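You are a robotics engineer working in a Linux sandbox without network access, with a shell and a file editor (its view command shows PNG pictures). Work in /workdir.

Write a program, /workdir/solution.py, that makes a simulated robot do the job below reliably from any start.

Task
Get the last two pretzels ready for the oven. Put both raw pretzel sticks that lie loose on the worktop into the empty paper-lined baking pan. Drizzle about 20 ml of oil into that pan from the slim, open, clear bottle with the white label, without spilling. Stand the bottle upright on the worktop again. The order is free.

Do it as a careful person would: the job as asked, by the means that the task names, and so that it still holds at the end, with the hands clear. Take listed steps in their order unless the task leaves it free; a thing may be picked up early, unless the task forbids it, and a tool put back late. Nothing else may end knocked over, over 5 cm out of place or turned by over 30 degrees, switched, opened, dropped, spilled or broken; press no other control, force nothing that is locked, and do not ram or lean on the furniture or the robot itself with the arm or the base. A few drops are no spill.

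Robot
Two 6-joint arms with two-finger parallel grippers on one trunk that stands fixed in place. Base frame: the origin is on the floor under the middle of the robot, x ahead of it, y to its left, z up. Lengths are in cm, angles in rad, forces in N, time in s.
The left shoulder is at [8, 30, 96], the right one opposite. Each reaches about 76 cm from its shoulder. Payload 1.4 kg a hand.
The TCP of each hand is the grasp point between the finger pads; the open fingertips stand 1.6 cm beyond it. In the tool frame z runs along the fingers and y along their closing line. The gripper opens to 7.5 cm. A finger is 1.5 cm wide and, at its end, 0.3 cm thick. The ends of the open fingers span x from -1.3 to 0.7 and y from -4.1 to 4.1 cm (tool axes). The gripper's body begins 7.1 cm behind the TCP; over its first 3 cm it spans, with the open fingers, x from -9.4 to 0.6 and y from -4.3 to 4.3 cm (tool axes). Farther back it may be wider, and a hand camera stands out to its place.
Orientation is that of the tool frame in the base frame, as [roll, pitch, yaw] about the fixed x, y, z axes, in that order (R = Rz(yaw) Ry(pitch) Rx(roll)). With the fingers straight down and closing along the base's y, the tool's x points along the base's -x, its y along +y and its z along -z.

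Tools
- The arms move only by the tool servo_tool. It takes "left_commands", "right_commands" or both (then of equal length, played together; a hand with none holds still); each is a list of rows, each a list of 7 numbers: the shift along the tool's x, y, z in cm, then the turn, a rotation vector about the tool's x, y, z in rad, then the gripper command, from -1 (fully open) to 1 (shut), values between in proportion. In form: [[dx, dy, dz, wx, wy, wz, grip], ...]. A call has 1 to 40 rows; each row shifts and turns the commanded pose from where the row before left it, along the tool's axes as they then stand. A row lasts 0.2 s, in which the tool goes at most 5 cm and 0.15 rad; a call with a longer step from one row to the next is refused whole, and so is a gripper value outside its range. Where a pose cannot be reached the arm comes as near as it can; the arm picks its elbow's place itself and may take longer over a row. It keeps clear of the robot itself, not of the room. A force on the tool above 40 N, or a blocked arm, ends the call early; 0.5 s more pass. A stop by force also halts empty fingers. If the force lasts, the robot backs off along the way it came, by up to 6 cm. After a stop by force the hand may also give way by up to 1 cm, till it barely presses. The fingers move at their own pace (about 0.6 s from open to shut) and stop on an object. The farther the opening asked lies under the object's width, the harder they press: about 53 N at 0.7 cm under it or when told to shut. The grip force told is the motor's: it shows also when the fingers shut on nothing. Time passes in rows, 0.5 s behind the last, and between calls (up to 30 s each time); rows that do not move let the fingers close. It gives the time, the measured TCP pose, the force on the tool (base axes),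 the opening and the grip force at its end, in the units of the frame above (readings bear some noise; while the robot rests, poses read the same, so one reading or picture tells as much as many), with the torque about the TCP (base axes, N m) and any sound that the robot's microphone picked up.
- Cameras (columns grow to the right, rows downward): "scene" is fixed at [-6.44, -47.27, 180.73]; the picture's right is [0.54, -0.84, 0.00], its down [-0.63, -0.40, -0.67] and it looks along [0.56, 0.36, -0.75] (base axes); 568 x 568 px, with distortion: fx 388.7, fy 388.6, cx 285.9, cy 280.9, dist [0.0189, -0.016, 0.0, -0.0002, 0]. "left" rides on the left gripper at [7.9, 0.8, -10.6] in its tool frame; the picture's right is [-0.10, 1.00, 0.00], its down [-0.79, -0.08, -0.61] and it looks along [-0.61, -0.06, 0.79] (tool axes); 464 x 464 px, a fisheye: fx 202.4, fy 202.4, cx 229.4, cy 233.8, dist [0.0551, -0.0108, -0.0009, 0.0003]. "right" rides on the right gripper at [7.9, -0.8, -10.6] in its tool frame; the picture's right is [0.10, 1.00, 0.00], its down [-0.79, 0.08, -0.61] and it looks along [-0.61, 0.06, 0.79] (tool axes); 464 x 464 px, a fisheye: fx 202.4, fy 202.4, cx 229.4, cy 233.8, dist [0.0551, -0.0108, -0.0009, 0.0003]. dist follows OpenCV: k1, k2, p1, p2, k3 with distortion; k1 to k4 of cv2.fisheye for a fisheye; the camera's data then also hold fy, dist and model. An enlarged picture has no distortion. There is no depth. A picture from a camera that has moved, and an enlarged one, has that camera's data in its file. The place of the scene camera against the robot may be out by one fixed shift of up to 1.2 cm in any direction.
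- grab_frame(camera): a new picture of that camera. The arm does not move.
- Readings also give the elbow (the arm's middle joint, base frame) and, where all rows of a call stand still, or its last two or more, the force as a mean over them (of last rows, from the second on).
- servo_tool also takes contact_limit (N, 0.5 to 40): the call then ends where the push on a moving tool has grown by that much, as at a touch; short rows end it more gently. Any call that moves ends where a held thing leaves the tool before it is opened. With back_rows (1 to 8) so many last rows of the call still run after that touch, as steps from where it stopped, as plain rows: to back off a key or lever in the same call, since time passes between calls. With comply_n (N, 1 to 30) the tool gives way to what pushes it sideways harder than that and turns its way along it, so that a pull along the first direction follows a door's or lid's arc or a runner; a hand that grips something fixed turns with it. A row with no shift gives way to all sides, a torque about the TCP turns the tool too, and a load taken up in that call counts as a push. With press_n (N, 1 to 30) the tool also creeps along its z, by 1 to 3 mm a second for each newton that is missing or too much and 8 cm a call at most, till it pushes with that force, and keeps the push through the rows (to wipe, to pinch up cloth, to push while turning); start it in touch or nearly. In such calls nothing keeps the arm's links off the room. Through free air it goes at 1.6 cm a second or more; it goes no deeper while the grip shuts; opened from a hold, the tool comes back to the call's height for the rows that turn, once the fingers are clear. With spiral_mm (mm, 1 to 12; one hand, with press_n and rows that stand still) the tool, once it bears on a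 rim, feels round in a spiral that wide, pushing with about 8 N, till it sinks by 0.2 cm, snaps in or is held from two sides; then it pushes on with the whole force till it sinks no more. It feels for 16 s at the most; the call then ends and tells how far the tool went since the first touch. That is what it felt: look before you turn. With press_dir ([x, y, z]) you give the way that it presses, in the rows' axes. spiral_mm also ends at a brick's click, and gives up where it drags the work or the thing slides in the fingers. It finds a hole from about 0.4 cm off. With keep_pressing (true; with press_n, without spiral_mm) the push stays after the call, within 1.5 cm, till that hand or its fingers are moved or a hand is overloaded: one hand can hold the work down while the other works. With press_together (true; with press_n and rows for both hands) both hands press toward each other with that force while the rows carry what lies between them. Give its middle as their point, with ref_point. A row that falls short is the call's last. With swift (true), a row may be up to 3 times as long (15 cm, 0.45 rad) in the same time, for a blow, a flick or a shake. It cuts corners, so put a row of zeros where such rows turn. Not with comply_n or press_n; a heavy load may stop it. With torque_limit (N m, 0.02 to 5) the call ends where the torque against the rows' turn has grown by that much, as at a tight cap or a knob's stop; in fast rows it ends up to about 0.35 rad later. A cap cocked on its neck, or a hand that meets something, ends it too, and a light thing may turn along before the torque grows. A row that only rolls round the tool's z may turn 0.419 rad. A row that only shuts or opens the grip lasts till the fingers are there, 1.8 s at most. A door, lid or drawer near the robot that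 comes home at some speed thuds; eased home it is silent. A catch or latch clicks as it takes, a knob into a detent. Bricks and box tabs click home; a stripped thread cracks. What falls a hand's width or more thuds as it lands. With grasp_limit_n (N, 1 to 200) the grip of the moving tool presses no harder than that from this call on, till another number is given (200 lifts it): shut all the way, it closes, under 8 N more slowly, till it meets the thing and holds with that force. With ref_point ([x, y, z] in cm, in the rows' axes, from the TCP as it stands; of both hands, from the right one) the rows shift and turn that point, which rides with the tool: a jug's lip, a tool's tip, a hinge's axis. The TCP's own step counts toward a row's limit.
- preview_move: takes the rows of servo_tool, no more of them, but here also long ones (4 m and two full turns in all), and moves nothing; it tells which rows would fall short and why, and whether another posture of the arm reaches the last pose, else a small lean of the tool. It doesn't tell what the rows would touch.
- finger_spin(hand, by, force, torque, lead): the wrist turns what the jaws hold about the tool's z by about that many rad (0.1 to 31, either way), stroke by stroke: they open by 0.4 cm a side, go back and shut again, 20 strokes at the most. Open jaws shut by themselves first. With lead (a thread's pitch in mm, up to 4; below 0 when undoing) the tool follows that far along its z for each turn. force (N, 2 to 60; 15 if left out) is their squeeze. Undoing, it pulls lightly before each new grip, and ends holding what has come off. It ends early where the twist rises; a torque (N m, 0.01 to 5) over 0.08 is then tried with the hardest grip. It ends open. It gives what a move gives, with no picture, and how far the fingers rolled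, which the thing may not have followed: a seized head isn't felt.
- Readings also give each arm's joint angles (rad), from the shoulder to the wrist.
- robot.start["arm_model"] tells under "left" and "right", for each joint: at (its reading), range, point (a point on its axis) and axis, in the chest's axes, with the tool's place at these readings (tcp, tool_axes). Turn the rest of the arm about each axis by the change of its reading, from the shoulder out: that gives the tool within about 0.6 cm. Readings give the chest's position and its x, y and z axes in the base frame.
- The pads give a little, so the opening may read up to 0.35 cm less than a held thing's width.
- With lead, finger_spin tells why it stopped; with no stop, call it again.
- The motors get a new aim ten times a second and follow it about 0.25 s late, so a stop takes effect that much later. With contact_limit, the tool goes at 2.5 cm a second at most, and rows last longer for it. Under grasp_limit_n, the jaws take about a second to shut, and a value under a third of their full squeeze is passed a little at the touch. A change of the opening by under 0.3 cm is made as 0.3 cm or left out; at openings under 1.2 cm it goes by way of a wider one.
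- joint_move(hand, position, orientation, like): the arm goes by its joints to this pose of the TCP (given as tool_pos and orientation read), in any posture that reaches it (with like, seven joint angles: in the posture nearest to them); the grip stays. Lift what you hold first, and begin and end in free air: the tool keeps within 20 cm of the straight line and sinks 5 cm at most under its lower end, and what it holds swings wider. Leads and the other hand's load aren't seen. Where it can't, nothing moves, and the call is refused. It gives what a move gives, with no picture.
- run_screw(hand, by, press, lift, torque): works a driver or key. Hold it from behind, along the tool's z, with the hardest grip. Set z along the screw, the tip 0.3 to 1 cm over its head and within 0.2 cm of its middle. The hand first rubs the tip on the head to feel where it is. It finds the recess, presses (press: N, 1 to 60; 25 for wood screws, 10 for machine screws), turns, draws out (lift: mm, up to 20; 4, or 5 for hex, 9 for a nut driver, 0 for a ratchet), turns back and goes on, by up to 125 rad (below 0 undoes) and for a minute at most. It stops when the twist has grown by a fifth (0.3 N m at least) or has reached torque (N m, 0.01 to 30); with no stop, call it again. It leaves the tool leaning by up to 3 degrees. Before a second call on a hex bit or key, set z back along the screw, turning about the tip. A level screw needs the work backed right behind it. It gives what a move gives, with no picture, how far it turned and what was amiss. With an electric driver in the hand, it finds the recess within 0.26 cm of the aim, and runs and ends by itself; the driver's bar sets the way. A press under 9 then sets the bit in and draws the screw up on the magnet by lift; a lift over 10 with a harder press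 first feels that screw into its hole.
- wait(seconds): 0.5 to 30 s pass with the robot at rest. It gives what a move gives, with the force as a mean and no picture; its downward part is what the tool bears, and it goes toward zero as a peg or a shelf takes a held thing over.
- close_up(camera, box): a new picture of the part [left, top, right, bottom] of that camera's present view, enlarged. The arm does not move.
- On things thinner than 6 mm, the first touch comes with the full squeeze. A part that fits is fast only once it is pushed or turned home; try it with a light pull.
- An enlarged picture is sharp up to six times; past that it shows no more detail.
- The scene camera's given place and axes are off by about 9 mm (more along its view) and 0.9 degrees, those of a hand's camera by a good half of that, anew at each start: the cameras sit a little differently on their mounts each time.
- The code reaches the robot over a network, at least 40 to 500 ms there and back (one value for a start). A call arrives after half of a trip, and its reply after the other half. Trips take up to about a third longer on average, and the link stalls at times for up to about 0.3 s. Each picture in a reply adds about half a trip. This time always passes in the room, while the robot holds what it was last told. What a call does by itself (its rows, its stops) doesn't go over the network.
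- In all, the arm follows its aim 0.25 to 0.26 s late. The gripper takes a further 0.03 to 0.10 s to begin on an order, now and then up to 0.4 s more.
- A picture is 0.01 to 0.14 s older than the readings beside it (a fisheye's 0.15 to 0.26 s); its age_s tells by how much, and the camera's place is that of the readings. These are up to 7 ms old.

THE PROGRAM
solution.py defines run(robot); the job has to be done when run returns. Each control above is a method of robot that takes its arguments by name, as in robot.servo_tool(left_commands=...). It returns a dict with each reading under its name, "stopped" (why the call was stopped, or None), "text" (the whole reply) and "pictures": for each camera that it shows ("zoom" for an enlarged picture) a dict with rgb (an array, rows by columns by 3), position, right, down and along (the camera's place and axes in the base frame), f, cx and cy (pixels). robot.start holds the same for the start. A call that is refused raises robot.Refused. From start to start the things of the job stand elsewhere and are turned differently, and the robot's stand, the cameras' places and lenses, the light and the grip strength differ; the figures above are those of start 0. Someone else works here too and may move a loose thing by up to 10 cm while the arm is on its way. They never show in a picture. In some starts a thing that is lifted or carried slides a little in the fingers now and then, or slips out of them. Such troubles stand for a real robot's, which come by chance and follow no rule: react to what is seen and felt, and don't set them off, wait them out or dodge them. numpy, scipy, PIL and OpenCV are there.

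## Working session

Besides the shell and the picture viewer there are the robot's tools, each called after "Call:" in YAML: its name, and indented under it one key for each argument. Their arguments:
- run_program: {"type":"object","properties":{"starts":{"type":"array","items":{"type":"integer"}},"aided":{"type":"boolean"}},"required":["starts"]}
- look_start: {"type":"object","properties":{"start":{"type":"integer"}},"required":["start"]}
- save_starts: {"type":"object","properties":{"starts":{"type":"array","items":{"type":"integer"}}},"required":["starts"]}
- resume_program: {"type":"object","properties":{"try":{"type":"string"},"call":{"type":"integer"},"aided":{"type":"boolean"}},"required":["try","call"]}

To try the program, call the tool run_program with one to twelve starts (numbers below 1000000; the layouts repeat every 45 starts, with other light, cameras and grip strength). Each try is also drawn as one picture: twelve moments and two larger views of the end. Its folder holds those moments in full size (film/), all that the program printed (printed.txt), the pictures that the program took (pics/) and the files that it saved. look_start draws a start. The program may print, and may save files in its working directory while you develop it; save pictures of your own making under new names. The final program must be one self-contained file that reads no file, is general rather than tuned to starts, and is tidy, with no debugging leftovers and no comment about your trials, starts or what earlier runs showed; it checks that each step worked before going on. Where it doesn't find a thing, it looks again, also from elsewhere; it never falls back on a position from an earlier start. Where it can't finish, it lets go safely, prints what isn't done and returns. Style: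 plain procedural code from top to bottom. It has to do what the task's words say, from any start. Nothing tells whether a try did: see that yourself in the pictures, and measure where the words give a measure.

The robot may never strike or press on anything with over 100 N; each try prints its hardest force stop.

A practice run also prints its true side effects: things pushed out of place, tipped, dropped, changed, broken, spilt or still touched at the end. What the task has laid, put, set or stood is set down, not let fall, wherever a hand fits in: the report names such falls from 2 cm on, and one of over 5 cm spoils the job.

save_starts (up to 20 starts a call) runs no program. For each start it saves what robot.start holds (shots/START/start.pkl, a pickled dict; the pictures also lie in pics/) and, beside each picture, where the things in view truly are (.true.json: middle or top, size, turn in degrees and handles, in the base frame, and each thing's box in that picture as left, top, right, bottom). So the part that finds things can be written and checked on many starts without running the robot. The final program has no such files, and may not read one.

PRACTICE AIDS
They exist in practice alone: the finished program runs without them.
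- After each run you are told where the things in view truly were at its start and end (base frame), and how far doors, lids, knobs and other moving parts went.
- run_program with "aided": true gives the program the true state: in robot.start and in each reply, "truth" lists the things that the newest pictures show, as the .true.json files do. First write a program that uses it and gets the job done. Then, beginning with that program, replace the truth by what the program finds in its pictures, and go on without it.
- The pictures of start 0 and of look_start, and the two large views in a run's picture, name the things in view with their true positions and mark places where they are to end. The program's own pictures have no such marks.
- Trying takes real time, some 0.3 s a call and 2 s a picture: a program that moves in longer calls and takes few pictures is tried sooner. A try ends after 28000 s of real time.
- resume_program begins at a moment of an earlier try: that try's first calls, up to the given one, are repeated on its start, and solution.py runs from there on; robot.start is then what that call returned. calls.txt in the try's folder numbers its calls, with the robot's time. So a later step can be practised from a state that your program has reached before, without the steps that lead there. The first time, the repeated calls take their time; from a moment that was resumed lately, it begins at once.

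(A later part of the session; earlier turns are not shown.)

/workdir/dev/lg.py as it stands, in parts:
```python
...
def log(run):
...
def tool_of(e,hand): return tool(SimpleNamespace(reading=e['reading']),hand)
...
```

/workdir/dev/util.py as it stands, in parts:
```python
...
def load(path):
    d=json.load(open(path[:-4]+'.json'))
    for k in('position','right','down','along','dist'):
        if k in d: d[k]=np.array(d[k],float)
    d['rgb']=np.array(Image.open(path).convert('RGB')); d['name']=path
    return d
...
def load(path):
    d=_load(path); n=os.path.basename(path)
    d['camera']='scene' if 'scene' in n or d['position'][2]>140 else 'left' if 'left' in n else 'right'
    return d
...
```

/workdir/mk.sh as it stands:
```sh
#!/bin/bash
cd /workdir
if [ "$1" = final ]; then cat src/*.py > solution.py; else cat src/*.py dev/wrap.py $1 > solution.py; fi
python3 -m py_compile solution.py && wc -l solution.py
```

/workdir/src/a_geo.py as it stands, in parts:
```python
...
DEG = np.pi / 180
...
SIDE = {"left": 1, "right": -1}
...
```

View /tmp/m.png

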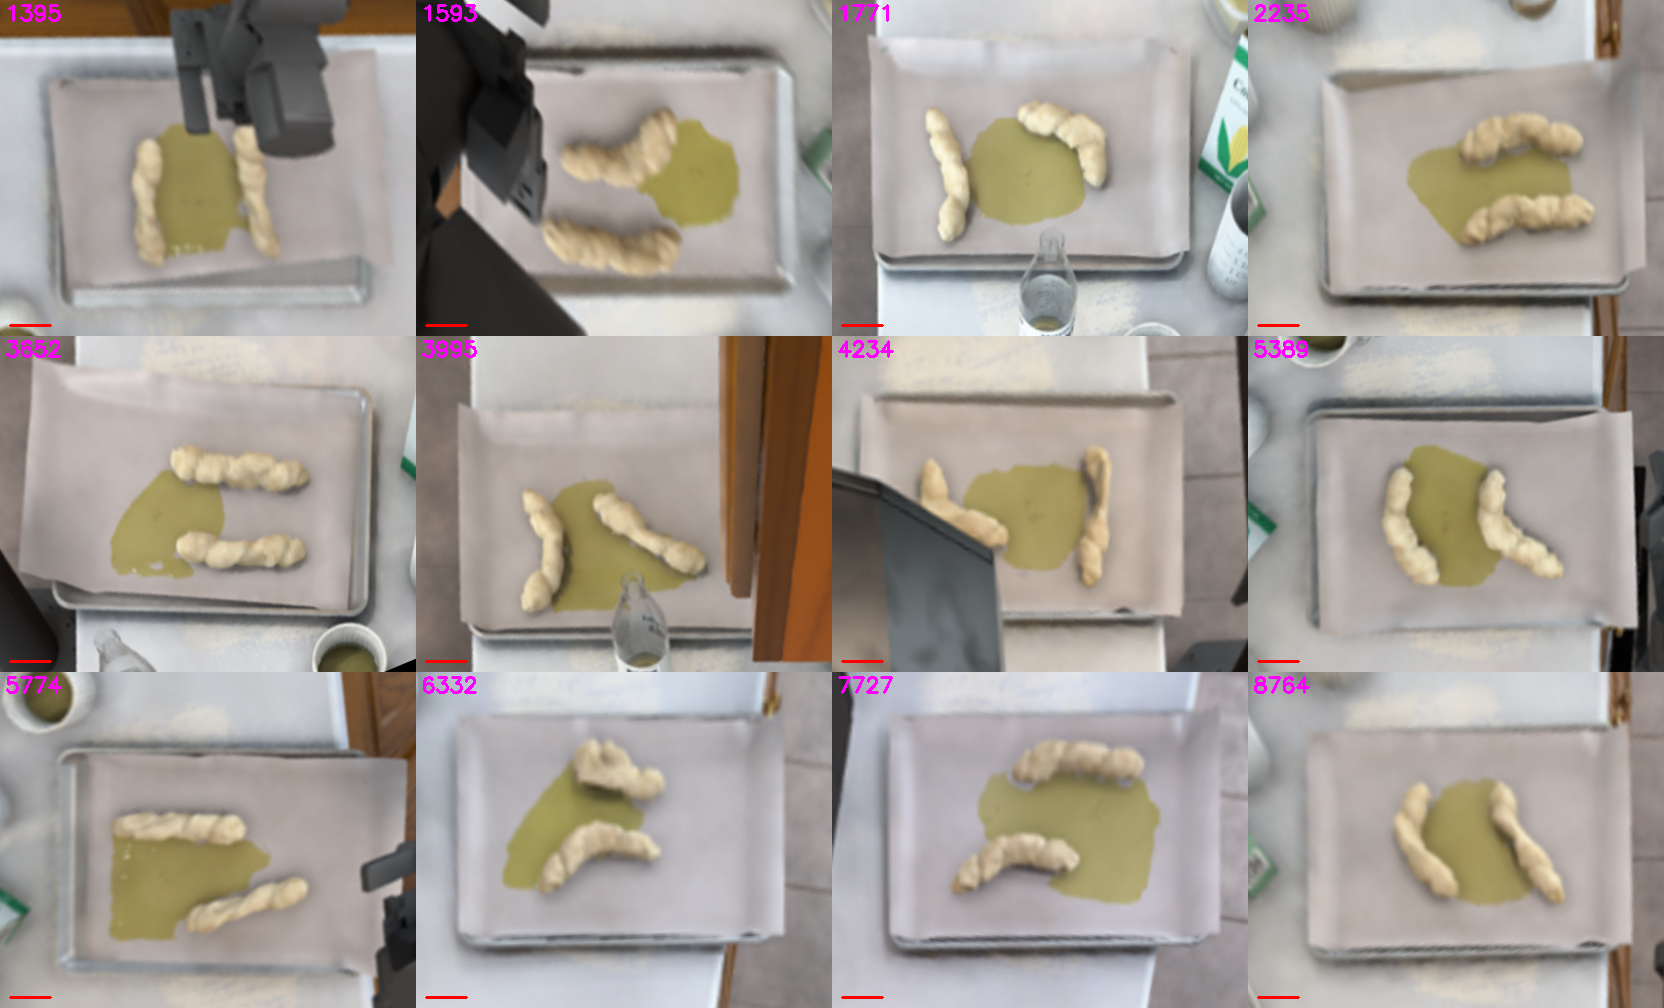

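View /workdir/runs/040_start4234/film.png

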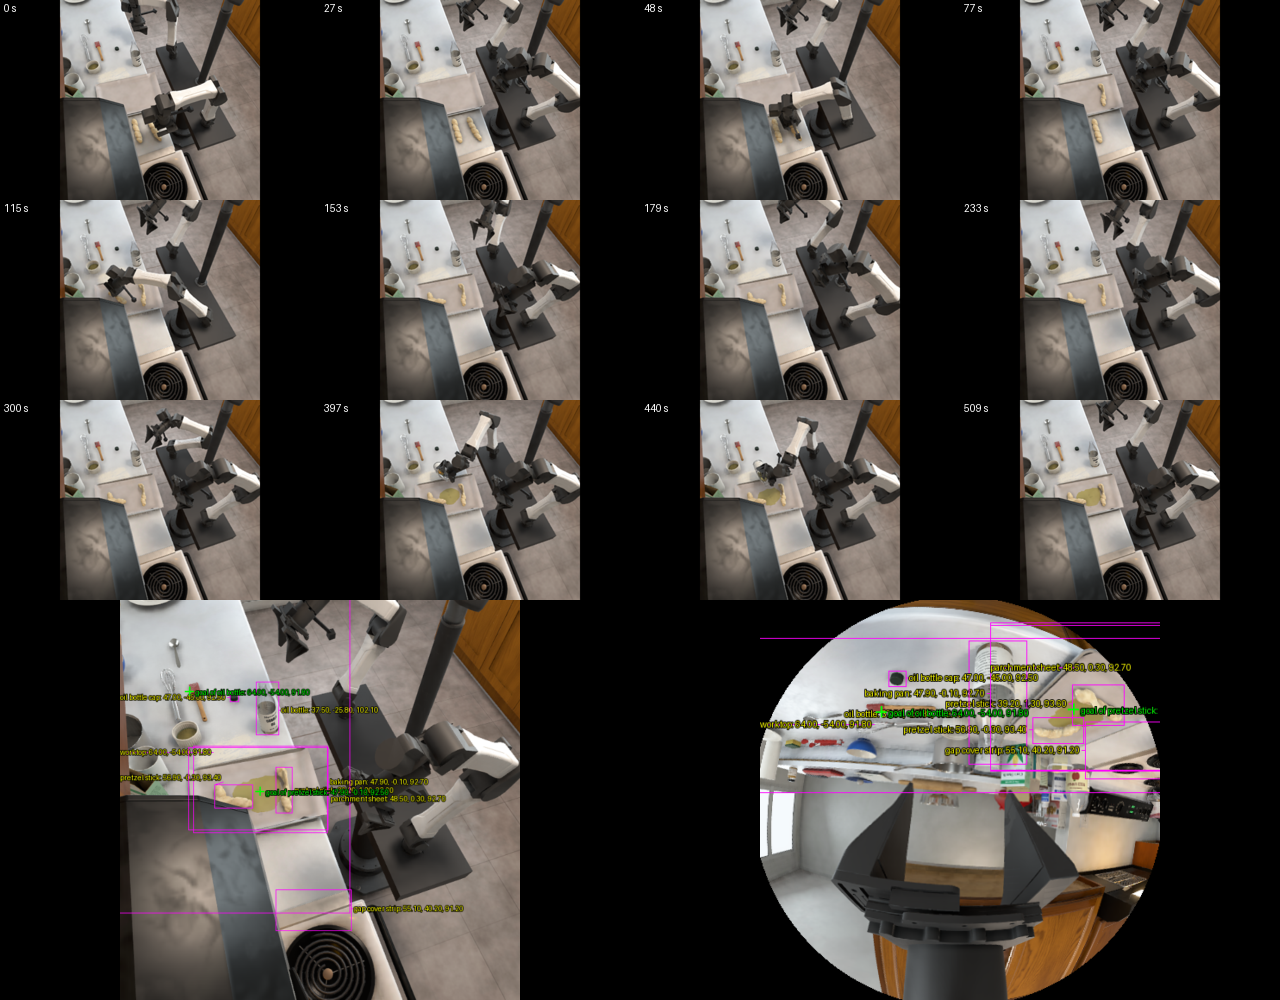

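```bash
cd /workdir/dev; cat fe2.py; head -30 o1.py; head -20 m1.py; head -20 w2.py; python3 - <<'E'
import re
for s in (7727,1593,4234):
    L=[l.split() for l in open(f'/workdir/runs/040_start{s}/calls.txt')]
    print(s,''.join({'servo_tool':'s','grab_frame':'g','close_up':'z','wait':'W'}.get(l[3],'?') for l in L))
E
```

```text
from lg import *
import re
# end of each try from the scene camera, rectified around the true pan; args: glob, then x y yaw triples by start
PAN={}
exec(open('/workdir/dev/pans.py').read())
ims=[]
for d in sorted(glob.glob('/workdir/runs/%s'%sys.argv[1])):
    s=int(d.split('start')[-1]); T=things(s%45); pan=T['baking pan']
    P=pose(np.array([*pan['centre'][:2],WORKTOP]),turn(UP*(pan['yaw']+90)*DEG))
    for f in ([d+'/pics/000_scene.png'] if len(sys.argv)>2 else [])+sorted(glob.glob(d+'/film/*'))[-1:]:
        p=load(d+'/pics/000_scene.png'); H,W=p['rgb'].shape[:2]
        if 'film' in f:
            im=np.array(Image.open(f).convert('RGB')); w=round(400*W/H); im=cv2.resize(im[:,320-w//2:320+w//2],(W,H),interpolation=cv2.INTER_CUBIC)
        else: im=p['rgb']
        p['rgb']=im
        u,v=np.meshgrid(np.arange(-26,26,.125),np.arange(-21,21,.125)); g=carried(P,np.dstack([u,-v,0*u+1.5]).reshape(-1,3)).reshape(u.shape+(3,))
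        o=sample(p,im,g)[0]; cv2.putText(o,str(s),(5,20),0,.7,(255,0,255),2); cv2.line(o,(10,325),(50,325),(255,0,0),2); ims.append(o)
put(ims,4)
from lg import *
for run in sorted(d.split('/')[-2] for d in glob.glob('/workdir/runs/%s/log.pkl'%sys.argv[1])):
    o=[]; v0=None
    for e in log(run):
        f,r,a=e['f'],e['r'],e['a']
        if f=='find_vertical': o.append('mis%.1f'%(a[1].misread/DEG))
        if f=='plumb_line': o.append('sup%.1f'%r[1])
        if f=='first_gauges': o.append('G'+','.join('%.0f:%.0f/%.2f'%(g.tilt/DEG,g.volume,g.match) for g in r)); 
        if f=='pour_portion': o.append('%.1f%s>'%(a[2]/DEG,'' if r else '!'))
        if f=='oil_gone': o[-1]+='%.1f'%r if r is not None else 'None'
        if f=='follow_label' and r is not None and np.abs(r-a[1]).max()>1e-6: o.append('SLID')
        if f=='follow_label' and r is None and e['cpu']>0.3: o.append('LOST')
        if f=='order' and r.get('stopped'): o.append('STOP(%s)'%r['stopped'].split(': ')[1][:18])
    print(run[9:],' '.join(o))
from util import *
import sys
ims=[]
for spec in sys.argv[2:]:
    run,ns=spec.split(':')
    for n in ns.split(','):
        f=glob.glob(f'/workdir/runs/{run}/pics/{n}_*.png')[0]; im=np.array(Image.open(f).convert('RGB'))
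        im=cv2.resize(im,(464,464),interpolation=cv2.INTER_AREA); cv2.putText(im,run[9:]+' '+os.path.basename(f)[:-4],(5,20),0,.6,(255,0,255),2); ims.append(im)
put(ims,int(sys.argv[1]))
from lg import *
L=log(sys.argv[1]); lo,hi=int(sys.argv[2]),int(sys.argv[3])
def S(s): return '%s a%.0f odd%.1f A%.0f'%(s.middle[:2],s.angle/DEG,s.odd,s.area)
for e in L:
    if not lo<=e['n']<=hi: continue
    f,r,a=e['f'],e['r'],e['a']
    if f=='survey': print(e['n'],'survey pan',a[0].pan[:2,3],'%.0f'%(bearing(a[0].pan[:3,0])/DEG),'bottle',a[0].bottle)
    if f=='find_dough' and len(sys.argv)>4: print('   ',num(e),[S(s) for s in r])
    if f=='loose_sticks': print('  loose',[S(s) for s in r],'laid',len(a[0].laid))
    if f=='plan_sticks': print('  plan',r and r[0])
    if f=='plan_transfer': print('  transfer',len(a[1]),r and (r[0][:3,3],r[1][:3,3]))
    if f=='line_up': print('  line',r is not None)
7727 ssgggsgzssgsgsgssssssssgssssssgsgsgggsgzssgsgsgssssssssgssssssgsgsgggsgggsgzssgzssgzzssgzsssgzszszgsgsgsWzsWzsWzsWzgssWzgssWzgssWzgssWzgssWzgssWzgssWzgssWzgssWzgssWzgssWzgssWzgssWzgssWzgssWzgssWzsszgsgsgsWzsWzsWzsWzgssWzgssWzgssWzgssWzgssWzgssWzgssWzgssWzgssWzgssWzsszszszsssssgzs
1593 ssgggsgzssgsgssssssssgssssssgsgsgggsgzssgsgssssssssgssssssgsgsgggsgggsgzssgzssgzssgzsssgzszszgsgsgWzsWzsWzsWzgssWzgssWzgssWzgssWzgssWzgssWzgssWzgssWzsszszszsssssgzs
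4234 ssgggsgzzzsgzzzsgzzzsgggsgzzssgsgssssssssgsssssssgsgsgggsgzzssgsgsgssssssssgssssssgsgsgggsgggsgzzssgzsssssssssssssssssgggsgzzssgzsssssssssssssssssgggsgzzssgzsssssssssssssssssgggsgzzssgzsssssssssssssssssgggsgzzssgzsssssssssssssgggsgzzssgzsssssssssssssssssgggsgzzssgzssssssgzssgzssgzsssgzszszgsgsgWzsWzsWzsWzgssWzgssWzgssWzgssWzgssWzgssWzgssWzgssWzgssWzgssWzgssWzgssWzgssWzgssWzgssWzsszszszsssssgzs
```

View /workdir/runs/040_start7727/film.png

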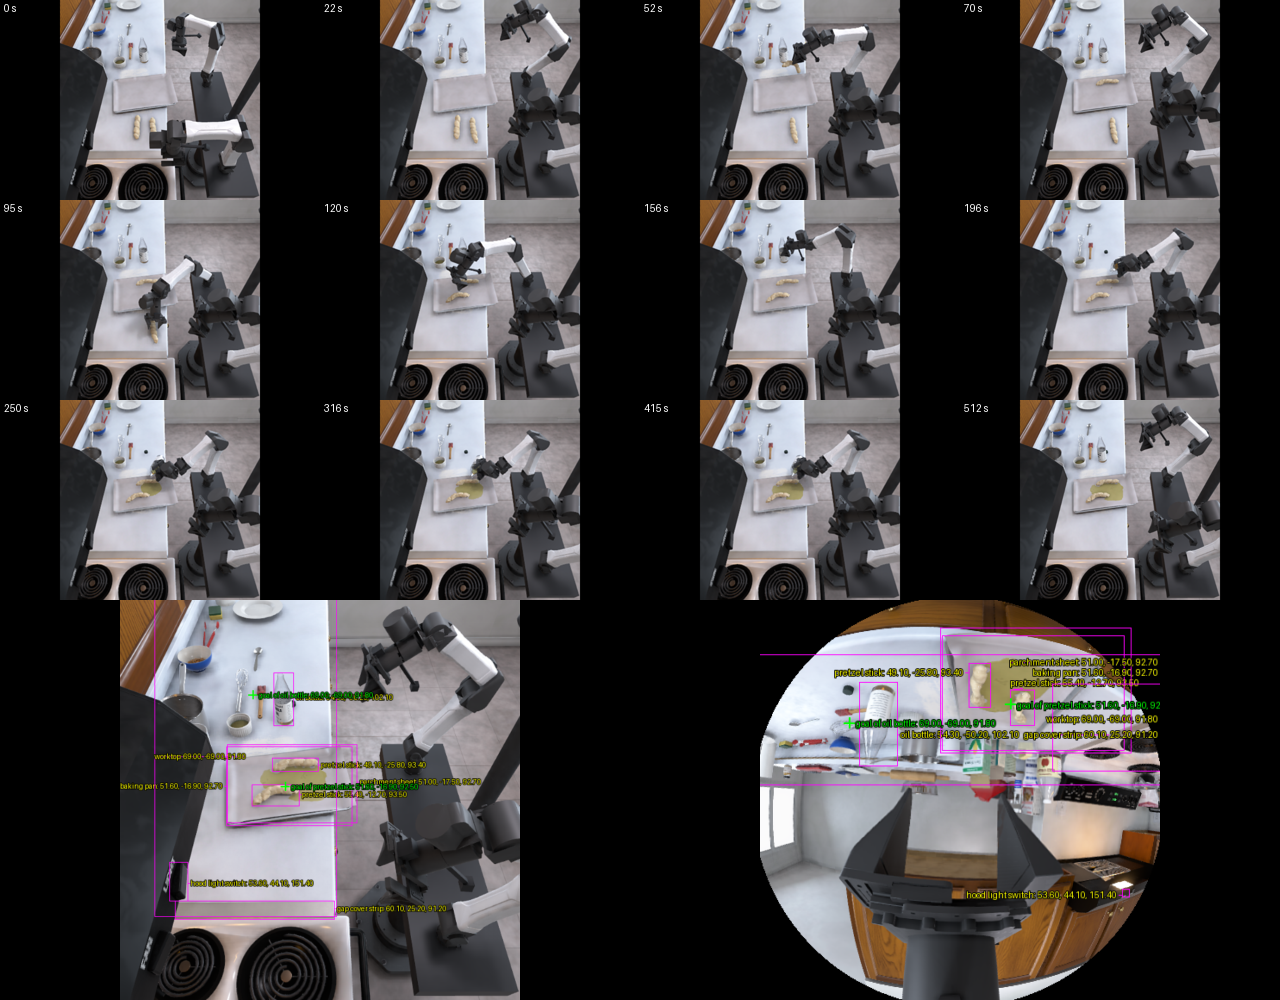

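```bash
cd /workdir; ./mk.sh; cat src/e_*.py | head -230
```

```text
1656 solution.py
# ---------------------------------------------------------------- moving and looking

def order(job, control, **arguments):
    reply = getattr(job.robot, control)(**arguments)
    if "left_tool_pos" in reply:
        job.reading = reply
    return reply


def tool(job, hand):
    axes = Rotation.from_euler("xyz", job.reading[hand + "_orientation"]).as_matrix()
    return pose(np.array(job.reading[hand + "_tool_pos"], float), axes)


def is_at(job, hand, goal):
    now = tool(job, hand)
    return length(now[:3, 3] - goal[:3, 3]) < 3 and length(turn_between(now, goal)) < 0.2


def follow(job, paths, **options):
    """Lead the hands through their poses, one a row, and say whether they got to the end."""
    paths = {hand: kept_bent(hand, np.array(path)) for hand, path in paths.items()}
    paths = {hand: [tool(job, hand), *straight(tool(job, hand), path[0]), *path[1:]] for hand, path in paths.items()}
    count = max(len(path) for path in paths.values()) - 1
    paths = {hand: path + path[-1:] * (count + 1 - len(path)) for hand, path in paths.items()}
    for first in range(0, count, 40):
        rows = {}
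        for hand, path in paths.items():
            grip = 1 - 2 * job.opening[hand] / FULL_OPENING
            rows[hand + "_commands"] = [np.hstack([(b - a)[:3, 3] @ a[:3, :3], turn_between(a, b), grip]).tolist()
                                        for a, b in zip(path[first:first + 40], path[first + 1:])]
        try:
            stopped = order(job, "servo_tool", **rows, **options)["stopped"]
        except job.robot.Refused:
            return False
        if stopped or not all(is_at(job, hand, path[min(first + 40, count)]) for hand, path in paths.items()):
            return False
    return True


def lost_bottle(job):
    """Whether a hand that is to hold the bottle has shut on something else, or on nothing."""
    shut = [hand for hand in SIDE if job.opening[hand] == 0]
    return any(abs(job.reading[hand + "_opening"] - 2 * BOTTLE_RADIUS) > 0.7 for hand in shut)


def persist(job, paths):
    """Follow paths(), taking them up anew where an arm only fell short or the held thing shifted."""
    for _ in range(3):
        if follow(job, paths()):
            return True
        if lost_bottle(job) or job.reading["stopped"] and "left the tool" not in job.reading["stopped"]:
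            break
    return False


def glide(job, hand, goal, step=3.0):
    return persist(job, lambda: {hand: straight(tool(job, hand), goal, step)})


def travel(job, goals):
    """Bring the hands to their goals by clear routes."""
    return persist(job, lambda: {hand: plan_route(hand, tool(job, hand), goal, job.pan, job.bottle)
                                 for hand, goal in goals.items()})


def set_opening(job, hand, opening, rows=1, **options):
    job.opening[hand] = opening
    return follow(job, {hand: [tool(job, hand)] * rows}, **options)


def touch_down(job, hand, force, rows, direction):
    """Sink until the hand, or what it holds, bears lightly on what is under it."""
    now = tool(job, hand)
    follow(job, {hand: [now] * rows}, press_n=force, press_dir=(unit(direction) @ now[:3, :3]).tolist())


def rise(job):
    """Both hands go straight up, clear of the worktop's edge, and on to a lookout."""
    paths = {}
    for hand in SIDE:
        now = tool(job, hand)
        azimuth = bearing(now[:3, 3] - arm_base(hand))
        up = pose(np.append(now[:2, 3], max(now[2, 3], WORKTOP + 13)), pointing(azimuth, 70 * DEG))
        paths[hand] = np.concatenate([straight(now, up), swung(hand, up, lookout(hand, azimuth))])
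    follow(job, paths)


def facing(hand, place, offset=0.0, inward=45 * DEG):
    """The lookout toward the place, turned by the offset, and not too far toward the other arm."""
    toward = SIDE[hand] * (bearing(place - arm_base(hand)) + offset)
    return lookout(hand, SIDE[hand] * np.clip(toward, -inward, 55 * DEG))


def facing_pan(job, hand, offset, inward=45 * DEG):
    place = np.array([60, 15 * SIDE[hand], WORKTOP]) if job.pan is None else job.pan[:3, 3]
    return facing(hand, place, offset, inward)


def other(hand):
    return "left" if hand == "right" else "right"


def make_room(job, hand):
    """The other arm keeps out of the way, and watches the pan."""
    travel(job, {other(hand): facing_pan(job, other(hand), -SIDE[hand] * 25 * DEG, 20 * DEG)})


def look(job, camera, box=None):
    """A new picture, or an enlarged part of the view, with the camera's place corrected for its mount."""
    if box is None:
        picture = order(job, "grab_frame", camera=camera)["pictures"][camera]
    else:
        picture = order(job, "close_up", camera=camera, box=box)["pictures"]["zoom"]
    shift = job.mount.get(camera, np.zeros(3))
    if camera in SIDE:
        shift = tool(job, camera)[:3, :3] @ shift
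    return dict(picture, camera=camera, position=picture["position"] - shift)


def box_around(picture, point, radius):
    size = len(picture["rgb"])
    half = np.clip(radius * picture["f"] / length(point - picture["position"]), size / 12, size / 3)
    middle = np.clip(project(picture, point)[0], [half, half + size / 15], size - half)
    return np.concatenate([middle - half, middle + half]).astype(int).tolist()
```

Call:
run_program:
  starts: [7727,4234,1593]
  aided: true

```text
start 7727: the program ran to its end; ended at 316 s after 179 calls; force stops 0; side effects: none; picture: runs/041_start7727/film.png
truly, at the start (base frame, cm): pretzel stick middle [44.2, 10.9, 92.8]; baking pan middle [51.6, -16.9, 92.7], turned 99.0 degrees; pretzel stick middle [53.7, 8.7, 92.9]; oil bottle middle [53.0, -49.4, 102.1], turned 126.0 degrees; worktop top [69.0, -69.0, 91.8], turned -90.0 degrees; gap cover strip middle [60.1, 25.2, 91.2], turned -90.0 degrees; oil bottle cap middle [52.0, -60.0, 92.5], turned -90.0 degrees; parchment sheet middle [51.1, -17.6, 92.7], its own corners [[73.3, -27.4, 94.0], [68.7, -1.1, 93.9], [29.1, -7.6, 94.0], [33.4, -34.0, 94.6]], 100% lying open; cutlery drawer middle [57.5, -47.2, 77.0], slid to 0.0 (shut 0.0, open 40.0)
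truly, at the end (base frame, cm): pretzel stick middle [57.9, -23.4, 93.3]; baking pan middle [51.6, -16.9, 92.7], turned 99.0 degrees; pretzel stick middle [54.4, -12.9, 93.4]; oil bottle middle [54.2, -50.1, 102.1], turned 132.0 degrees; worktop top [69.0, -69.0, 91.8], turned -90.0 degrees; parchment sheet middle [51.1, -17.7, 92.7], its own corners [[72.9, -28.1, 94.5], [69.0, -1.6, 94.0], [29.3, -7.3, 93.9], [33.2, -33.8, 94.7]], 99% lying open; gap cover strip middle [60.1, 25.2, 91.2], turned -90.0 degrees; hood light switch middle [53.6, 44.1, 151.4], turned to 10.0 degrees (shut -10.0, open 10.0)
truly, parts that move: cutlery drawer slides from 0 (shut) to 400 (open) mm: 0 at the start, 0 to 0 on the way, 0 at the end; hood light switch turns from -10 (shut) to 10 (open) degrees: 10 at the start, 10 to 10 on the way, 10 at the end; utensil drawer slides from 0 (shut) to 400 (open) mm: 0 at the start, 0 to 0 on the way, 0 at the end; corn starch box flap turns from 0 (shut) to 170 (open) degrees: 100 at the start, 100 to 100 on the way, 100 at the end; baking soda box flap turns from 0 (shut) to 170 (open) degrees: 84 at the start, 84 to 84 on the way, 84 at the end
Sticks laid in the pan: 2. Oil poured: 20.4 ml.
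real 1855 s

start 4234: the program ran to its end; ended at 344 s after 311 calls; force stops 0; side effects: none; picture: runs/041_start4234/film.png
truly, at the start (base frame, cm): pretzel stick middle [39.2, 25.9, 92.8]; baking pan middle [47.9, -0.1, 92.7], turned 87.0 degrees; pretzel stick middle [48.7, 23.7, 92.9]; oil bottle middle [36.1, -25.7, 102.1], turned -151.0 degrees; worktop top [64.0, -54.0, 91.8], turned -90.0 degrees; oil bottle cap middle [47.0, -45.0, 92.5], turned -90.0 degrees; gap cover strip middle [55.1, 40.2, 91.2], turned -90.0 degrees; parchment sheet middle [47.3, -0.6, 92.7], its own corners [[66.9, -14.9, 94.1], [68.0, 11.7, 93.9], [27.9, 13.8, 94.0], [26.5, -12.9, 94.6]], 100% lying open; utensil drawer middle [52.4, 15.6, 77.0], slid to 0.0 (shut 0.0, open 40.0); pastry brush middle [60.0, -47.0, 92.4], turned -86.0 degrees; cutlery drawer middle [52.5, -32.2, 77.0], slid to 0.0 (shut 0.0, open 40.0)
truly, at the end (base frame, cm): pretzel stick middle [38.1, 0.5, 93.3]; baking pan middle [47.9, -0.1, 92.7], turned 87.0 degrees; pretzel stick middle [56.6, 4.3, 93.4]; oil bottle middle [36.1, -25.7, 102.1], turned -151.0 degrees; worktop top [64.0, -54.0, 91.8], turned -90.0 degrees; oil bottle cap middle [47.0, -45.0, 92.5], turned -90.0 degrees; gap cover strip middle [55.1, 40.2, 91.2], turned -90.0 degrees; parchment sheet middle [46.7, -0.5, 92.7], its own corners [[66.6, -14.5, 93.9], [67.4, 12.1, 93.5], [27.4, 13.7, 94.4], [26.2, -13.1, 94.8]], 98% lying open
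truly, parts that move: utensil drawer slides from 0 (shut) to 400 (open) mm: 0 at the start, 0 to 0 on the way, 0 at the end; cutlery drawer slides from 0 (shut) to 400 (open) mm: 0 at the start, 0 to 0 on the way, 0 at the end; corn starch box flap turns from 0 (shut) to 170 (open) degrees: 100 at the start, 100 to 100 on the way, 100 at the end; right front burner knob turns from 0 (shut) to 290 (open) degrees: 0 at the start, 0 to 0 on the way, 0 at the end; baking soda box flap turns from 0 (shut) to 170 (open) degrees: 84 at the start, 84 to 84 on the way, 84 at the end
Sticks laid in the pan: 2. Oil poured: 0.0 ml.
Not done: about 20 ml of oil are still missing.
real 747 s

start 1593: the program ran to its end; ended at 285 s after 166 calls; force stops 0; side effects: none; picture: runs/041_start1593/film.png
truly, at the start (base frame, cm): pretzel stick middle [49.2, 5.9, 92.8]; baking pan middle [61.0, -23.0, 92.7], turned -90.0 degrees; pretzel stick middle [58.7, 3.7, 92.9]; oil bottle middle [45.9, -48.6, 102.1], turned 176.0 degrees; worktop top [74.0, -74.0, 91.8], turned -90.0 degrees; parchment sheet middle [61.6, -22.4, 92.7], its own corners [[41.3, -9.1, 94.0], [41.5, -35.8, 93.9], [81.7, -35.9, 94.0], [81.7, -9.1, 94.6]], 99% lying open; gap cover strip middle [65.1, 20.2, 91.2], turned -90.0 degrees; cutlery drawer middle [62.5, -52.2, 77.0], slid to 0.0 (shut 0.0, open 40.0); utensil drawer middle [62.4, -4.4, 77.0], slid to 0.0 (shut 0.0, open 40.0); oil bottle cap middle [57.0, -65.0, 92.5], turned -90.0 degrees; oven door middle [39.9, 59.6, 57.2], turned to -0.0 degrees (shut 0.0, open 88.0)
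truly, at the end (base frame, cm): pretzel stick middle [58.2, -31.3, 93.3]; baking pan middle [61.0, -23.0, 92.7], turned -90.0 degrees; pretzel stick middle [58.0, -19.4, 93.5]; oil bottle middle [47.1, -49.2, 102.1], turned -174.0 degrees; worktop top [74.0, -74.0, 91.8], turned -90.0 degrees; parchment sheet middle [57.9, -22.6, 92.8], its own corners [[37.9, -8.8, 94.9], [37.6, -35.6, 95.1], [77.9, -36.4, 93.5], [78.7, -9.8, 93.0]], 100% lying open
truly, parts that move: cutlery drawer slides from 0 (shut) to 400 (open) mm: 0 at the start, 0 to 0 on the way, 0 at the end; utensil drawer slides from 0 (shut) to 400 (open) mm: 0 at the start, 0 to 0 on the way, 0 at the end; oven door turns from 0 (shut) to 88 (open) degrees: -0 at the start, -0 to -0 on the way, -0 at the end; corn starch box flap turns from 0 (shut) to 170 (open) degrees: 100 at the start, 100 to 100 on the way, 100 at the end; baking soda box flap turns from 0 (shut) to 170 (open) degrees: 84 at the start, 84 to 84 on the way, 84 at the end; right front burner knob turns from 0 (shut) to 290 (open) degrees: 0 at the start, 0 to 0 on the way, 0 at the end
Sticks laid in the pan: 2. Oil poured: 19.5 ml.
real 1425 s
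```

```bash
cd /workdir/dev; python3 o1.py '041*'; python3 - <<'E'
from lg import *
L=log('041_start4234')
n=0
for e in L:
    if e['n']<84 or e['n']>125: continue
    f,r=e['f'],e['r']
    if f=='plan_side_grasp': print('plan',e['a'][0],r and (r[0],r[1]/DEG,r[2]/DEG))
    if f=='sight_bottle': print('sight',r and r[0])
    if f=='order' and 'right_commands' in e['k']:
        T=tool_of(e,'right'); by=[b for b in e['by'] if b not in('follow','persist')][-2:]
        rows=np.array(e['k']['right_commands'])
        print(e['n'],by,len(rows),'sum',rows[:,:3].sum(0),T[:3,3],'z',np.round(T[:3,2],2).tolist(),np.round(r['right_joint angles'],2).tolist(),(r.get('stopped') or '')[:80])
        if e['n'] in(97,98,99): print('     ',r['text'][:400])
E
```

```text
1593 STOP(the held thing lef) SLID sup4.3 mis3.1 G68:90/0.90,74:90/0.81,62:90/0.80,80:91/0.83 91.9>0.0 93.1>0.4 94.1>6.4 94.3>11.0 94.3>12.1 94.5>14.8 94.4> SLID18.9 94.3>19.5
4234 
7727 sup7.2 mis-1.5 SLID G68:82/0.85,74:81/0.90,62:83/0.88,80:82/0.79 92.3>1.4 93.3> SLID2.1 94.2>12.7 94.0>15.6 94.0>16.7 93.9>17.8 94.0> SLID17.2 94.1>18.1 94.1>19.2 94.1>21.3 SLID
87 ['survey', 'travel'] 1 sum [ 0.  -0.   0.1] [ 28.  -30.1 119.6] z [0.77, -0.0, -0.64] [-0.0, -0.48, 0.0, 1.44, 1.31, 1.57, -0.0] 
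91 ['face_bottle', 'travel'] 3 sum [ 0.1  4.  -0. ] [ 27.6 -26.4 119.4] z [0.75, 0.13, -0.64] [0.16, -0.48, 0.0, 1.45, 1.31, 1.56, -0.0] 
sight [ 37.2 -24.5  90.9]
plan [ 38.3 -24.2  91.8] ('right', np.float64(10.169547169352446), np.float64(20.0))
96 ['close_in', 'travel'] 8 sum [14.1  0.2  7.1] [ 26.4 -26.2 104.5] z [0.92, 0.17, -0.36] [0.18, -1.19, 0.0, 2.53, 0.6, 1.57, 0.0] 
sight [ 36.2 -25.1  92.1]
99 ['close_in', 'glide'] 5 sum [ 3.  -1.   4.4] [ 26.4 -26.2 104.3] z [0.92, 0.17, -0.36] [0.18, -1.19, 0.0, 2.53, 0.6, 1.57, 0.0] 
      time_s: 143.7
left_tool_pos: [27.51, 25.84, 119.16]
left_orientation: [3.137, 0.859, 2.946]
left_wrist_force: [0.0, -0.2, -1.8]
left_moment: [-0.01, -0.05, 0.0]
left_opening: 7.48
left_gripper_force: 0.1
left_joint angles: [0.197, -0.482, 0.0, 1.452, 1.312, 1.58, 0.002]
left_elbow: [-4.01, 32.0, 119.41]
right_tool_pos: [26.38, -26.2, 104.35]
right_orientation: [3.14, 1.199, -2.96]
right_wrist_forc
100 ['close_in', 'glide'] 5 sum [ 2.9 -1.1  4.4] [ 26.4 -26.2 104.3] z [0.92, 0.17, -0.36] [0.18, -1.19, 0.0, 2.53, 0.6, 1.57, 0.0] 
101 ['close_in', 'glide'] 5 sum [ 2.9 -1.1  4.4] [ 26.4 -26.2 104.3] z [0.92, 0.17, -0.36] [0.18, -1.19, 0.0, 2.53, 0.6, 1.57, 0.0] 
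102 ['back_away', 'glide'] 3 sum [-0.3 -1.  -2.6] [ 26.4 -26.2 104.3] z [0.92, 0.17, -0.36] [0.18, -1.19, 0.0, 2.53, 0.6, 1.57, 0.0] 
plan [ 36.  -25.4  91.8] ('right', np.float64(18.692099727714556), np.float64(20.0))
104 ['close_in', 'travel'] 4 sum [ 1.5 -2.6 -2. ] [ 26.4 -26.2 104.3] z [0.92, 0.17, -0.36] [0.18, -1.19, 0.0, 2.53, 0.6, 1.57, 0.0] 
105 ['close_in', 'travel'] 4 sum [ 1.5 -2.6 -2. ] [ 26.4 -26.2 104.3] z [0.92, 0.17, -0.36] [0.18, -1.19, 0.0, 2.53, 0.6, 1.57, 0.0] 
106 ['close_in', 'travel'] 4 sum [ 1.5 -2.6 -2. ] [ 26.4 -26.2 104.3] z [0.92, 0.17, -0.36] [0.18, -1.19, 0.0, 2.53, 0.6, 1.57, 0.0] 
plan [ 36.  -25.4  91.8] ('right', np.float64(18.692099727714556), np.float64(20.0))
108 ['close_in', 'travel'] 4 sum [ 1.5 -2.6 -2. ] [ 26.4 -26.2 104.3] z [0.92, 0.17, -0.36] [0.18, -1.19, 0.0, 2.53, 0.6, 1.57, 0.0] 
109 ['close_in', 'travel'] 4 sum [ 1.5 -2.6 -2. ] [ 26.4 -26.2 104.3] z [0.92, 0.17, -0.36] [0.18, -1.19, 0.0, 2.53, 0.6, 1.57, 0.0] 
110 ['close_in', 'travel'] 4 sum [ 1.5 -2.6 -2. ] [ 26.4 -26.2 104.3] z [0.92, 0.17, -0.36] [0.18, -1.19, 0.0, 2.53, 0.6, 1.57, 0.0] 
plan [ 36.  -25.4  91.8] ('right', np.float64(18.692099727714556), np.float64(20.0))
112 ['close_in', 'travel'] 4 sum [ 1.5 -2.6 -2. ] [ 26.4 -26.2 104.3] z [0.92, 0.17, -0.36] [0.18, -1.19, 0.0, 2.53, 0.6, 1.57, 0.0] 
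113 ['close_in', 'travel'] 4 sum [ 1.5 -2.6 -2. ] [ 26.4 -26.2 104.3] z [0.92, 0.17, -0.36] [0.18, -1.19, 0.0, 2.54, 0.6, 1.57, 0.0] 
114 ['close_in', 'travel'] 4 sum [ 1.5 -2.6 -2. ] [ 26.4 -26.2 104.3] z [0.92, 0.17, -0.36] [0.18, -1.19, 0.0, 2.54, 0.6, 1.57, 0.0] 
115 ['survey', 'travel'] 10 sum [-13.8  12.5  -6.6] [ 21.8 -14.6 119.4] z [0.55, 0.54, -0.64] [0.78, -0.49, 0.0, 1.46, 1.29, 1.58, -0.0] 
119 ['face_bottle', 'travel'] 9 sum [  0.4 -13.7  -0.5] [ 27.8 -26.6 119.4] z [0.75, 0.12, -0.65] [0.15, -0.48, 0.0, 1.44, 1.31, 1.57, -0.0] 
sight [ 37.2 -24.6  90.8]
plan [ 38.4 -24.3  91.8] ('right', np.float64(9.904722109682861), np.float64(20.0))
124 ['close_in', 'travel'] 8 sum [14.3  0.4  7.1] [ 26.3 -26.5 104.7] z [0.92, 0.16, -0.37] [0.17, -1.19, 0.0, 2.52, 0.62, 1.57, 0.0] 
```

```bash
cd /workdir; sed -n 138,260p src/d_plan.py; grep -n "^def fits" -A32 src/*.py | cut -d- -f3-;  grep -n "^def kept_bent" -A22 src/*.py | cut -d- -f3-
```

```text
    """The tool around the label, so high that its camera sees the band of oil from just above."""
    return pose(foot + along(3.9 + 7.9 * np.cos(dip) - 10.6 * np.sin(dip), UP), pointing(azimuth, dip))


def stood_off(grasp, back):
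    """The tool drawn back level; once clear of the bottle it rises, and dips enough to keep the foot in view."""
    back, fingers = np.asarray(back, float), grasp[:3, 2]
    clear = np.maximum(0, back - 6) / (STAND_OFF - 6)
    nod = turn(along(clear * max(0, 15 * DEG + np.arcsin(fingers[2])), grasp[:3, 1]))
    return pose(grasp[:3, 3] - along(back, heading(bearing(fingers))) + along(4.2 * clear, UP), nod @ grasp[:3, :3])


def lifted(hand, grasp, height):
    """The tool lifted, and drawn back as far as it takes to keep the elbow bent."""
    options = shifted(grasp, height * (UP - along(np.linspace(0, 0.7, 8), heading(bearing(grasp[:3, 2])))))
    return options[np.append(joints(hand, options)[:-1, 2] > 0.85, True).argmax()]


def pouring(spout, tilt):
    """Poses of the bottle, tilted toward the spout's spot and just clear of the pan."""
    toward = heading(spout.azimuth + spout.side * 70 * DEG)
    sine, cosine = np.sin(tilt), np.cos(tilt)
    foot = spout.spot - along(BOTTLE_HEIGHT * sine + 12 * cosine ** 2, toward)
    foot[..., 2] = spout.spot[2] + BOTTLE_LIFT + BOTTLE_RADIUS * sine - np.minimum(0, 17 * cosine)
    return pose(foot, turn(along(tilt, np.cross(UP, toward))) @ turn(spout.azimuth * UP))


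def plan_spout(hand, held, pan, laid, sides=(-1, 1)):
    """Where and from which side to pour with the bottle held so in the hand, or None."""
    u, v = combinations(np.arange(-8, 8.1, 2), np.arange(-4, 4.1, 2))
    spots = carried(pan, np.column_stack([u, v, 0 * u]))
    merit = (np.minimum(rim_gap(pan, spots), 10.5) + 0.5 * np.minimum(stick_gap(spots, laid), 6)
             - 0.02 * length(spots - arm_base(hand)))
    tilts = np.append(np.array([0, 25, 50, 70, 90]) * DEG, MOST_TILT)
    for side, least_bend in zip(*combinations(np.array(sides) * SIDE[hand], [0.9, 0.0])):
        for spot in spots[np.argsort(-merit)]:
            for skew in np.array([-12, -22, -2, -32, 8, 18]) * DEG:
                spout = SimpleNamespace(spot=spot, side=side, azimuth=bearing(spot - arm_base(hand)) + side * skew)
                way = pouring(spout, tilts) @ np.linalg.inv(held)
                if fits(hand, way, pan, slack=0.13).all() and joints(hand, way)[:, 2].min() > least_bend:
                    return spout
    return None


def plan_side_grasp(foot, pan, laid):
    """Hand, azimuth and dip for taking the bottle so that it can be poured from, or None."""
    choices = []
    for hand in SIDE:
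        for skew, dip in zip(*combinations(np.arange(-50, 51, 10) * DEG, np.arange(20, 4, -5) * DEG)):
            azimuth = bearing(foot - arm_base(hand)) + skew
            grasp = side_grasp(foot, azimuth, dip)
            way = np.concatenate([stood_off(grasp, [-0.5, 3, 6, 9, STAND_OFF]), [lifted(hand, grasp, BOTTLE_LIFT)]])
            if fits(hand, way, pan).all():
                near_pan = max(0, 11 + rim_gap(pan, carried(way[:3], [[7.9, 0, -10.6]])).max())
                cost = abs(skew) / 0.26 - dip / 0.09 + length(foot - arm_base(hand)) / 10 + near_pan / 2
                choices.append((cost + 3 * strain(hand, way[0]), hand, azimuth, dip))
    for _, hand, azimuth, dip in sorted(choices):
        if plan_spout(hand, np.linalg.inv(side_grasp(foot, azimuth, dip)) @ pose(foot, turn(azimuth * UP)), pan, laid):
            return hand, azimuth, dip
    return None


def plan_route(hand, start, goal, pan, bottle):
    """Rows from start to goal: direct if that is clear, else drawn in and raised on the way."""
    first, last = (lookout(hand, bearing(p[:3, 3] - arm_base(hand))) for p in (start, goal))
    for stops in ([], [last], [first], [first, last]):
        stops = [start] + stops + [goal]
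        path = np.concatenate([swung(hand, a, b) for a, b in zip(stops, stops[1:])])
        between = (length(path[:, :3, 3] - start[:3, 3]) > 3) & (length(path[:, :3, 3] - goal[:3, 3]) > 3)
        clear = fits(hand, path, pan, bottle, 0.0) & (path[:, 2, 3] > min(start[2, 3], goal[2, 3]) - 1.5)
        if clear[between].all():
            break
    return path


src/a_geo.py:185:def fits(hand, poses, pan=None, bottle=None, slack=0.1):
    """Whether the arm reaches each pose, clear of the worktop, itself, the pan and the bottle."""
    angles = joints(hand, poses)
    good = ((angles > JOINT_LOW + slack) & (angles < JOINT_HIGH - slack)).all(-1)
    balls, radii = body_balls(hand, poses)
    ground = WORKTOP + 1.0
    if pan is not None:
        over = (np.abs(in_pan_axes(pan, balls)) < PAPER_HALF + radii[:, None] + 2).all(-1)
        ground = np.where(over, PAPER_EDGE + 1.8, ground)
    good &= (balls[..., 2] - radii > ground).all(-1)
    good &= (post_gap(balls[..., :11, :], arm_base(hand), 6) - radii[:11] > 6).all(-1)
    if bottle is not None:
        good &= (post_gap(balls, bottle, BOTTLE_HEIGHT - 3) - radii > BOTTLE_RADIUS + 3).all(-1)
        good &= post_gap(poses[..., :3, 3], bottle, BOTTLE_HEIGHT - 3) > BOTTLE_RADIUS + 5
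    return good


def eased(count):
    return (1 - np.cos(np.pi * np.arange(1, count + 1) / count)) / 2


def timed(curve, step=4.0, twist=0.12):
    """One pose a row along curve(0..1), starting and ending softly."""
    coarse = curve(np.linspace(0, 1, 21))
    pace = max(max(length(b[:3, 3] - a[:3, 3]) / step, length(turn_between(a, b)) / twist)
               for a, b in zip(coarse, coarse[1:]))
    return curve(eased(max(1, int(np.ceil(32 * pace)))))


def straight(a, b, step=4.0):
    shift, twist = b[:3, 3] - a[:3, 3], turn_between(a, b)
    return timed(lambda s: pose(a[:3, 3] + along(s, shift), a[:3, :3] @ turn(along(s, twist))), step)

src/a_geo.py:145:def kept_bent(hand, poses):
    """The poses, drawn toward the shoulder where the elbow would else come straight and snap through."""
    inward = unit(arm_base(hand) - carried(poses, [-WRIST_TO_TCP]))
    options = shifted(poses[:, None], along(np.arange(0, 8, 0.05), inward))
    return options[np.arange(len(poses)), (joints(hand, options)[..., 2] > LEAST_BEND).argmax(1)]


def skeleton(hand, angles):
    """Elbow, end of the forearm, wrist and tool pose for joint angles."""
    swing, shoulder, bend, pitch, yaw, roll = np.moveaxis(angles, -1, 0)
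    out = heading(swing)

    def link(slope):
        return along(np.sin(slope), out) + along(np.cos(slope), UP)

    slope = shoulder + bend + pitch
    elbow = arm_base(hand) + 2 * out + UPPER_ARM * link(shoulder)
    forearm = elbow + FOREARM * link(shoulder + bend - ELBOW_OFFSET)
    wrist = forearm + WRIST_LINK * link(slope)
    z = along(np.cos(yaw), link(slope)) + along(np.sin(yaw), np.cross(UP, out))
    unrolled = link(slope + np.pi / 2)
    x = along(np.cos(roll), unrolled) + along(np.sin(roll), np.cross(z, unrolled))
    axes = np.stack([x, np.cross(z, x), z], -1)
```

```bash
cd /workdir/dev; python3 - <<'E'
from lg import *
L=log('041_start4234')
for e in L:
    if e['f']=='order' and e['n'] in (96,99,102,104,115,124):
        t=e['r']['text']; print(e['n'],[l for l in t.split('\n') if not l.startswith(('left_','right_t','right_o','right_m','right_g','chest'))])
E
grep -n "^def body_balls" -A16 ../src/a_geo.py; grep -n "^def post_gap" -A6 ../src/a_geo.py;  grep -n "^def arm_base" -A4 ../src/a_geo.py; ls ../runs/040_start4234/pics | tr '\n' ' ' | cut -c1-1500
```

```text
96 ['time_s: 140.9', 'right_wrist_force: [0.4, 1.8, 4.0]', 'right_joint angles: [0.183, -1.19, 0.0, 2.529, 0.602, 1.571, 0.0]', 'right_elbow: [-16.11, -34.08, 105.79]', "right hand out of reach, approached as far as the arm can: row 8 (row 8: the arm would meet the robot's body; short by 0.8 cm and 0.017 rad)", "right joints allow a turn about the tool's z of: [2.269, -2.269]"]
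99 ['time_s: 143.7', 'right_wrist_force: [0.6, 0.1, 2.6]', 'right_joint angles: [0.183, -1.192, 0.0, 2.534, 0.602, 1.571, 0.0]', 'right_elbow: [-16.19, -34.1, 105.79]', "right hand out of reach, approached as far as the arm can: row 1 (row 1: the arm would meet the robot's body; short by 0.4 cm and 0.0 rad)", "right joints allow a turn about the tool's z of: [2.269, -2.269]"]
102 ['time_s: 146.1', 'right_wrist_force: [0.6, -0.2, 2.0]', 'right_joint angles: [0.183, -1.192, 0.0, 2.534, 0.6, 1.571, 0.0]', 'right_elbow: [-16.19, -34.12, 105.71]', "right hand out of reach, approached as far as the arm can: row 1 (row 1: the arm would meet the robot's body; short by 0.7 cm and 0.017 rad)", "right joints allow a turn about the tool's z of: [2.269, -2.269]"]
104 ['time_s: 147.8', 'right_wrist_force: [2.0, 0.0, 1.8]', 'right_joint angles: [0.183, -1.192, 0.0, 2.534, 0.6, 1.571, 0.0]', 'right_elbow: [-16.19, -34.12, 105.71]', "right hand out of reach, approached as far as the arm can: row 1 (row 1: the arm would meet the robot's body; short by 0.8 cm and 0.035 rad)", "right joints allow a turn about the tool's z of: [2.269, -2.269]"]
115 ['time_s: 158.7', 'right_wrist_force: [1.1, -3.3, -6.5]', 'right_joint angles: [0.784, -0.49, 0.0, 1.459, 1.293, 1.58, -0.003]', 'right_elbow: [-1.4, -37.41, 119.3]', "left joints allow a turn about the tool's z of: [2.269, -2.269]", "right joints allow a turn about the tool's z of: [2.269, -2.269]"]
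124 ['time_s: 167.0', 'right_wrist_force: [0.6, -0.1, 2.2]', 'right_joint angles: [0.173, -1.189, 0.0, 2.515, 0.62, 1.573, 0.005]', 'right_elbow: [-16.19, -33.82, 105.8]', "right hand out of reach, approached as far as the arm can: row 8 (row 8: the arm would meet the robot's body; short by 0.8 cm and 0.017 rad)", "right joints allow a turn about the tool's z of: [2.269, -2.269]"]
171:def body_balls(hand, poses):
172-    """Centres and radii of balls that cover the hand camera, the gripper's body and the arm."""
173-    elbow, forearm, wrist, _ = skeleton(hand, joints(hand, poses))
174-    corners = [[x, y, z] for x in (-9.4, 0.6) for y in (-4.3, 4.3) for z in (-7.1, -10.1)]
175-    on_hand = carried(poses, [[7.9, 0.8 * SIDE[hand], -10.6], [-4.4, 0, -12]] + corners)
176-    on_arm = np.stack([wrist, forearm, (2 * forearm + elbow) / 3, (forearm + 2 * elbow) / 3], -2)
177-    return np.concatenate([on_hand, on_arm], -2), np.array([1.8, 3.6] + [0.4] * 8 + [5, 5, 3.5, 3.5])
178-
179-
180-def post_gap(points, foot, height):
181-    """Distance of points from an upright line."""
182-    return length(points - foot - along(np.clip(points[..., 2] - foot[2], 0, height), UP))
183-
184-
185-def fits(hand, poses, pan=None, bottle=None, slack=0.1):
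186-    """Whether the arm reaches each pose, clear of the worktop, itself, the pan and the bottle."""
187-    angles = joints(hand, poses)
180:def post_gap(points, foot, height):
181-    """Distance of points from an upright line."""
182-    return length(points - foot - along(np.clip(points[..., 2] - foot[2], 0, height), UP))
183-
184-
185-def fits(hand, poses, pan=None, bottle=None, slack=0.1):
186-    """Whether the arm reaches each pose, clear of the worktop, itself, the pan and the bottle."""
118:def arm_base(hand):
119-    return np.array([6.0, 30.0 * SIDE[hand], 96.0])
120-
121-
122-def within_reach(points, spare=0):
000_left.json 000_left.png 000_right.json 000_right.png 000_scene.json 000_scene.png 004_right.json 004_right.png 005_left.json 005_left.png 006_scene.json 006_scene.png 009_right.json 009_right.png 010_zoom.json 010_zoom.png 011_zoom.json 011_zoom.png 012_zoom.json 012_zoom.png 014_right.json 014_right.png 015_zoom.json 015_zoom.png 017_zoom.json 017_zoom.png 018_zoom.json 018_zoom.png 020_right.json 020_right.png 021_zoom.json 021_zoom.png 022_zoom.json 022_zoom.png 023_zoom.json 023_zoom.png 026_right.json 026_right.png 027_left.json 027_left.png 028_scene.json 028_scene.png 030_right.json 030_right.png 031_zoom.json 031_zoom.png 032_zoom.json 032_zoom.png 037_left.json 037_left.png 040_left.json 040_left.png 051_right.json 051_right.png 062_left.json 062_left.png 064_left.json 064_left.png 067_right.json 067_right.png 068_left.json 068_left.png 069_scene.json 069_scene.png 071_right.json 071_right.png 072_zoom.json 072_zoom.png 073_zoom.json 073_zoom.png 077_left.json 077_left.png 080_left.json 080_left.png 082_left.json 082_left.png 093_right.json 093_right.png 102_left.json 102_left.png 105_left.json 105_left.png 107_right.json 107_right.png 108_left.json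 108_left.png 109_scene.json 109_scene.png 111_right.json 111_right.png 112_left.json 112_left.png 113_scene.json 113_scene.png 115_right.json 115_right.png 116_zoom.json 116_zoom.png 117_zoom.json 117_zoom.png 121_right.json 121_right.png 122_zoom.json 122_zoom.png 142_right.json 142_right.png 143_left.json 143_left.pn
```

```bash
cd /workdir/dev; python3 - <<'E'
from lg import *
out=[]
for f in sorted(glob.glob('/workdir/runs/*/log.pkl')):
    try: L=pickle.load(open(f,'rb'))
    except Exception as x: continue
    run=f.split('/')[-2]; s=int(run.split('start')[-1]); best=None; hits=[]
    for e in L:
        if e.get('f')!='order' or 'text' not in e['r'] or 'right_joint angles' not in e['r']: continue
        r=e['r']
        for h in SIDE:
            q=r[h+'_joint angles']
            if best is None or q[1]<best[1][1]: best=(h,q,r[h+'_elbow'],r[h+'_tool_pos'])
            if any(l.startswith(h+' hand') and "would meet" in l for l in r['text'].split('\n')): hits.append((h,q,r[h+'_elbow'],r[h+'_tool_pos']))
    if best and (hits or best[1][1]<-0.95):
        b=hits[0] if hits else best
        print(run,'L%d'%(s%45),'HIT%d'%len(hits) if hits else 'ok  ',b[0],np.round(b[1],2).tolist(),np.round(b[2]),np.round(b[3],1))
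E
```

```text
Traceback (most recent call last):
  File "<stdin>", line 8, in <module>
AttributeError: 'tuple' object has no attribute 'get'
```

View /workdir/runs/041_start4234/film/06_173s.png

```text
The path /workdir/runs/041_start4234/film/06_173s.png does not exist. Please provide a valid path.
```

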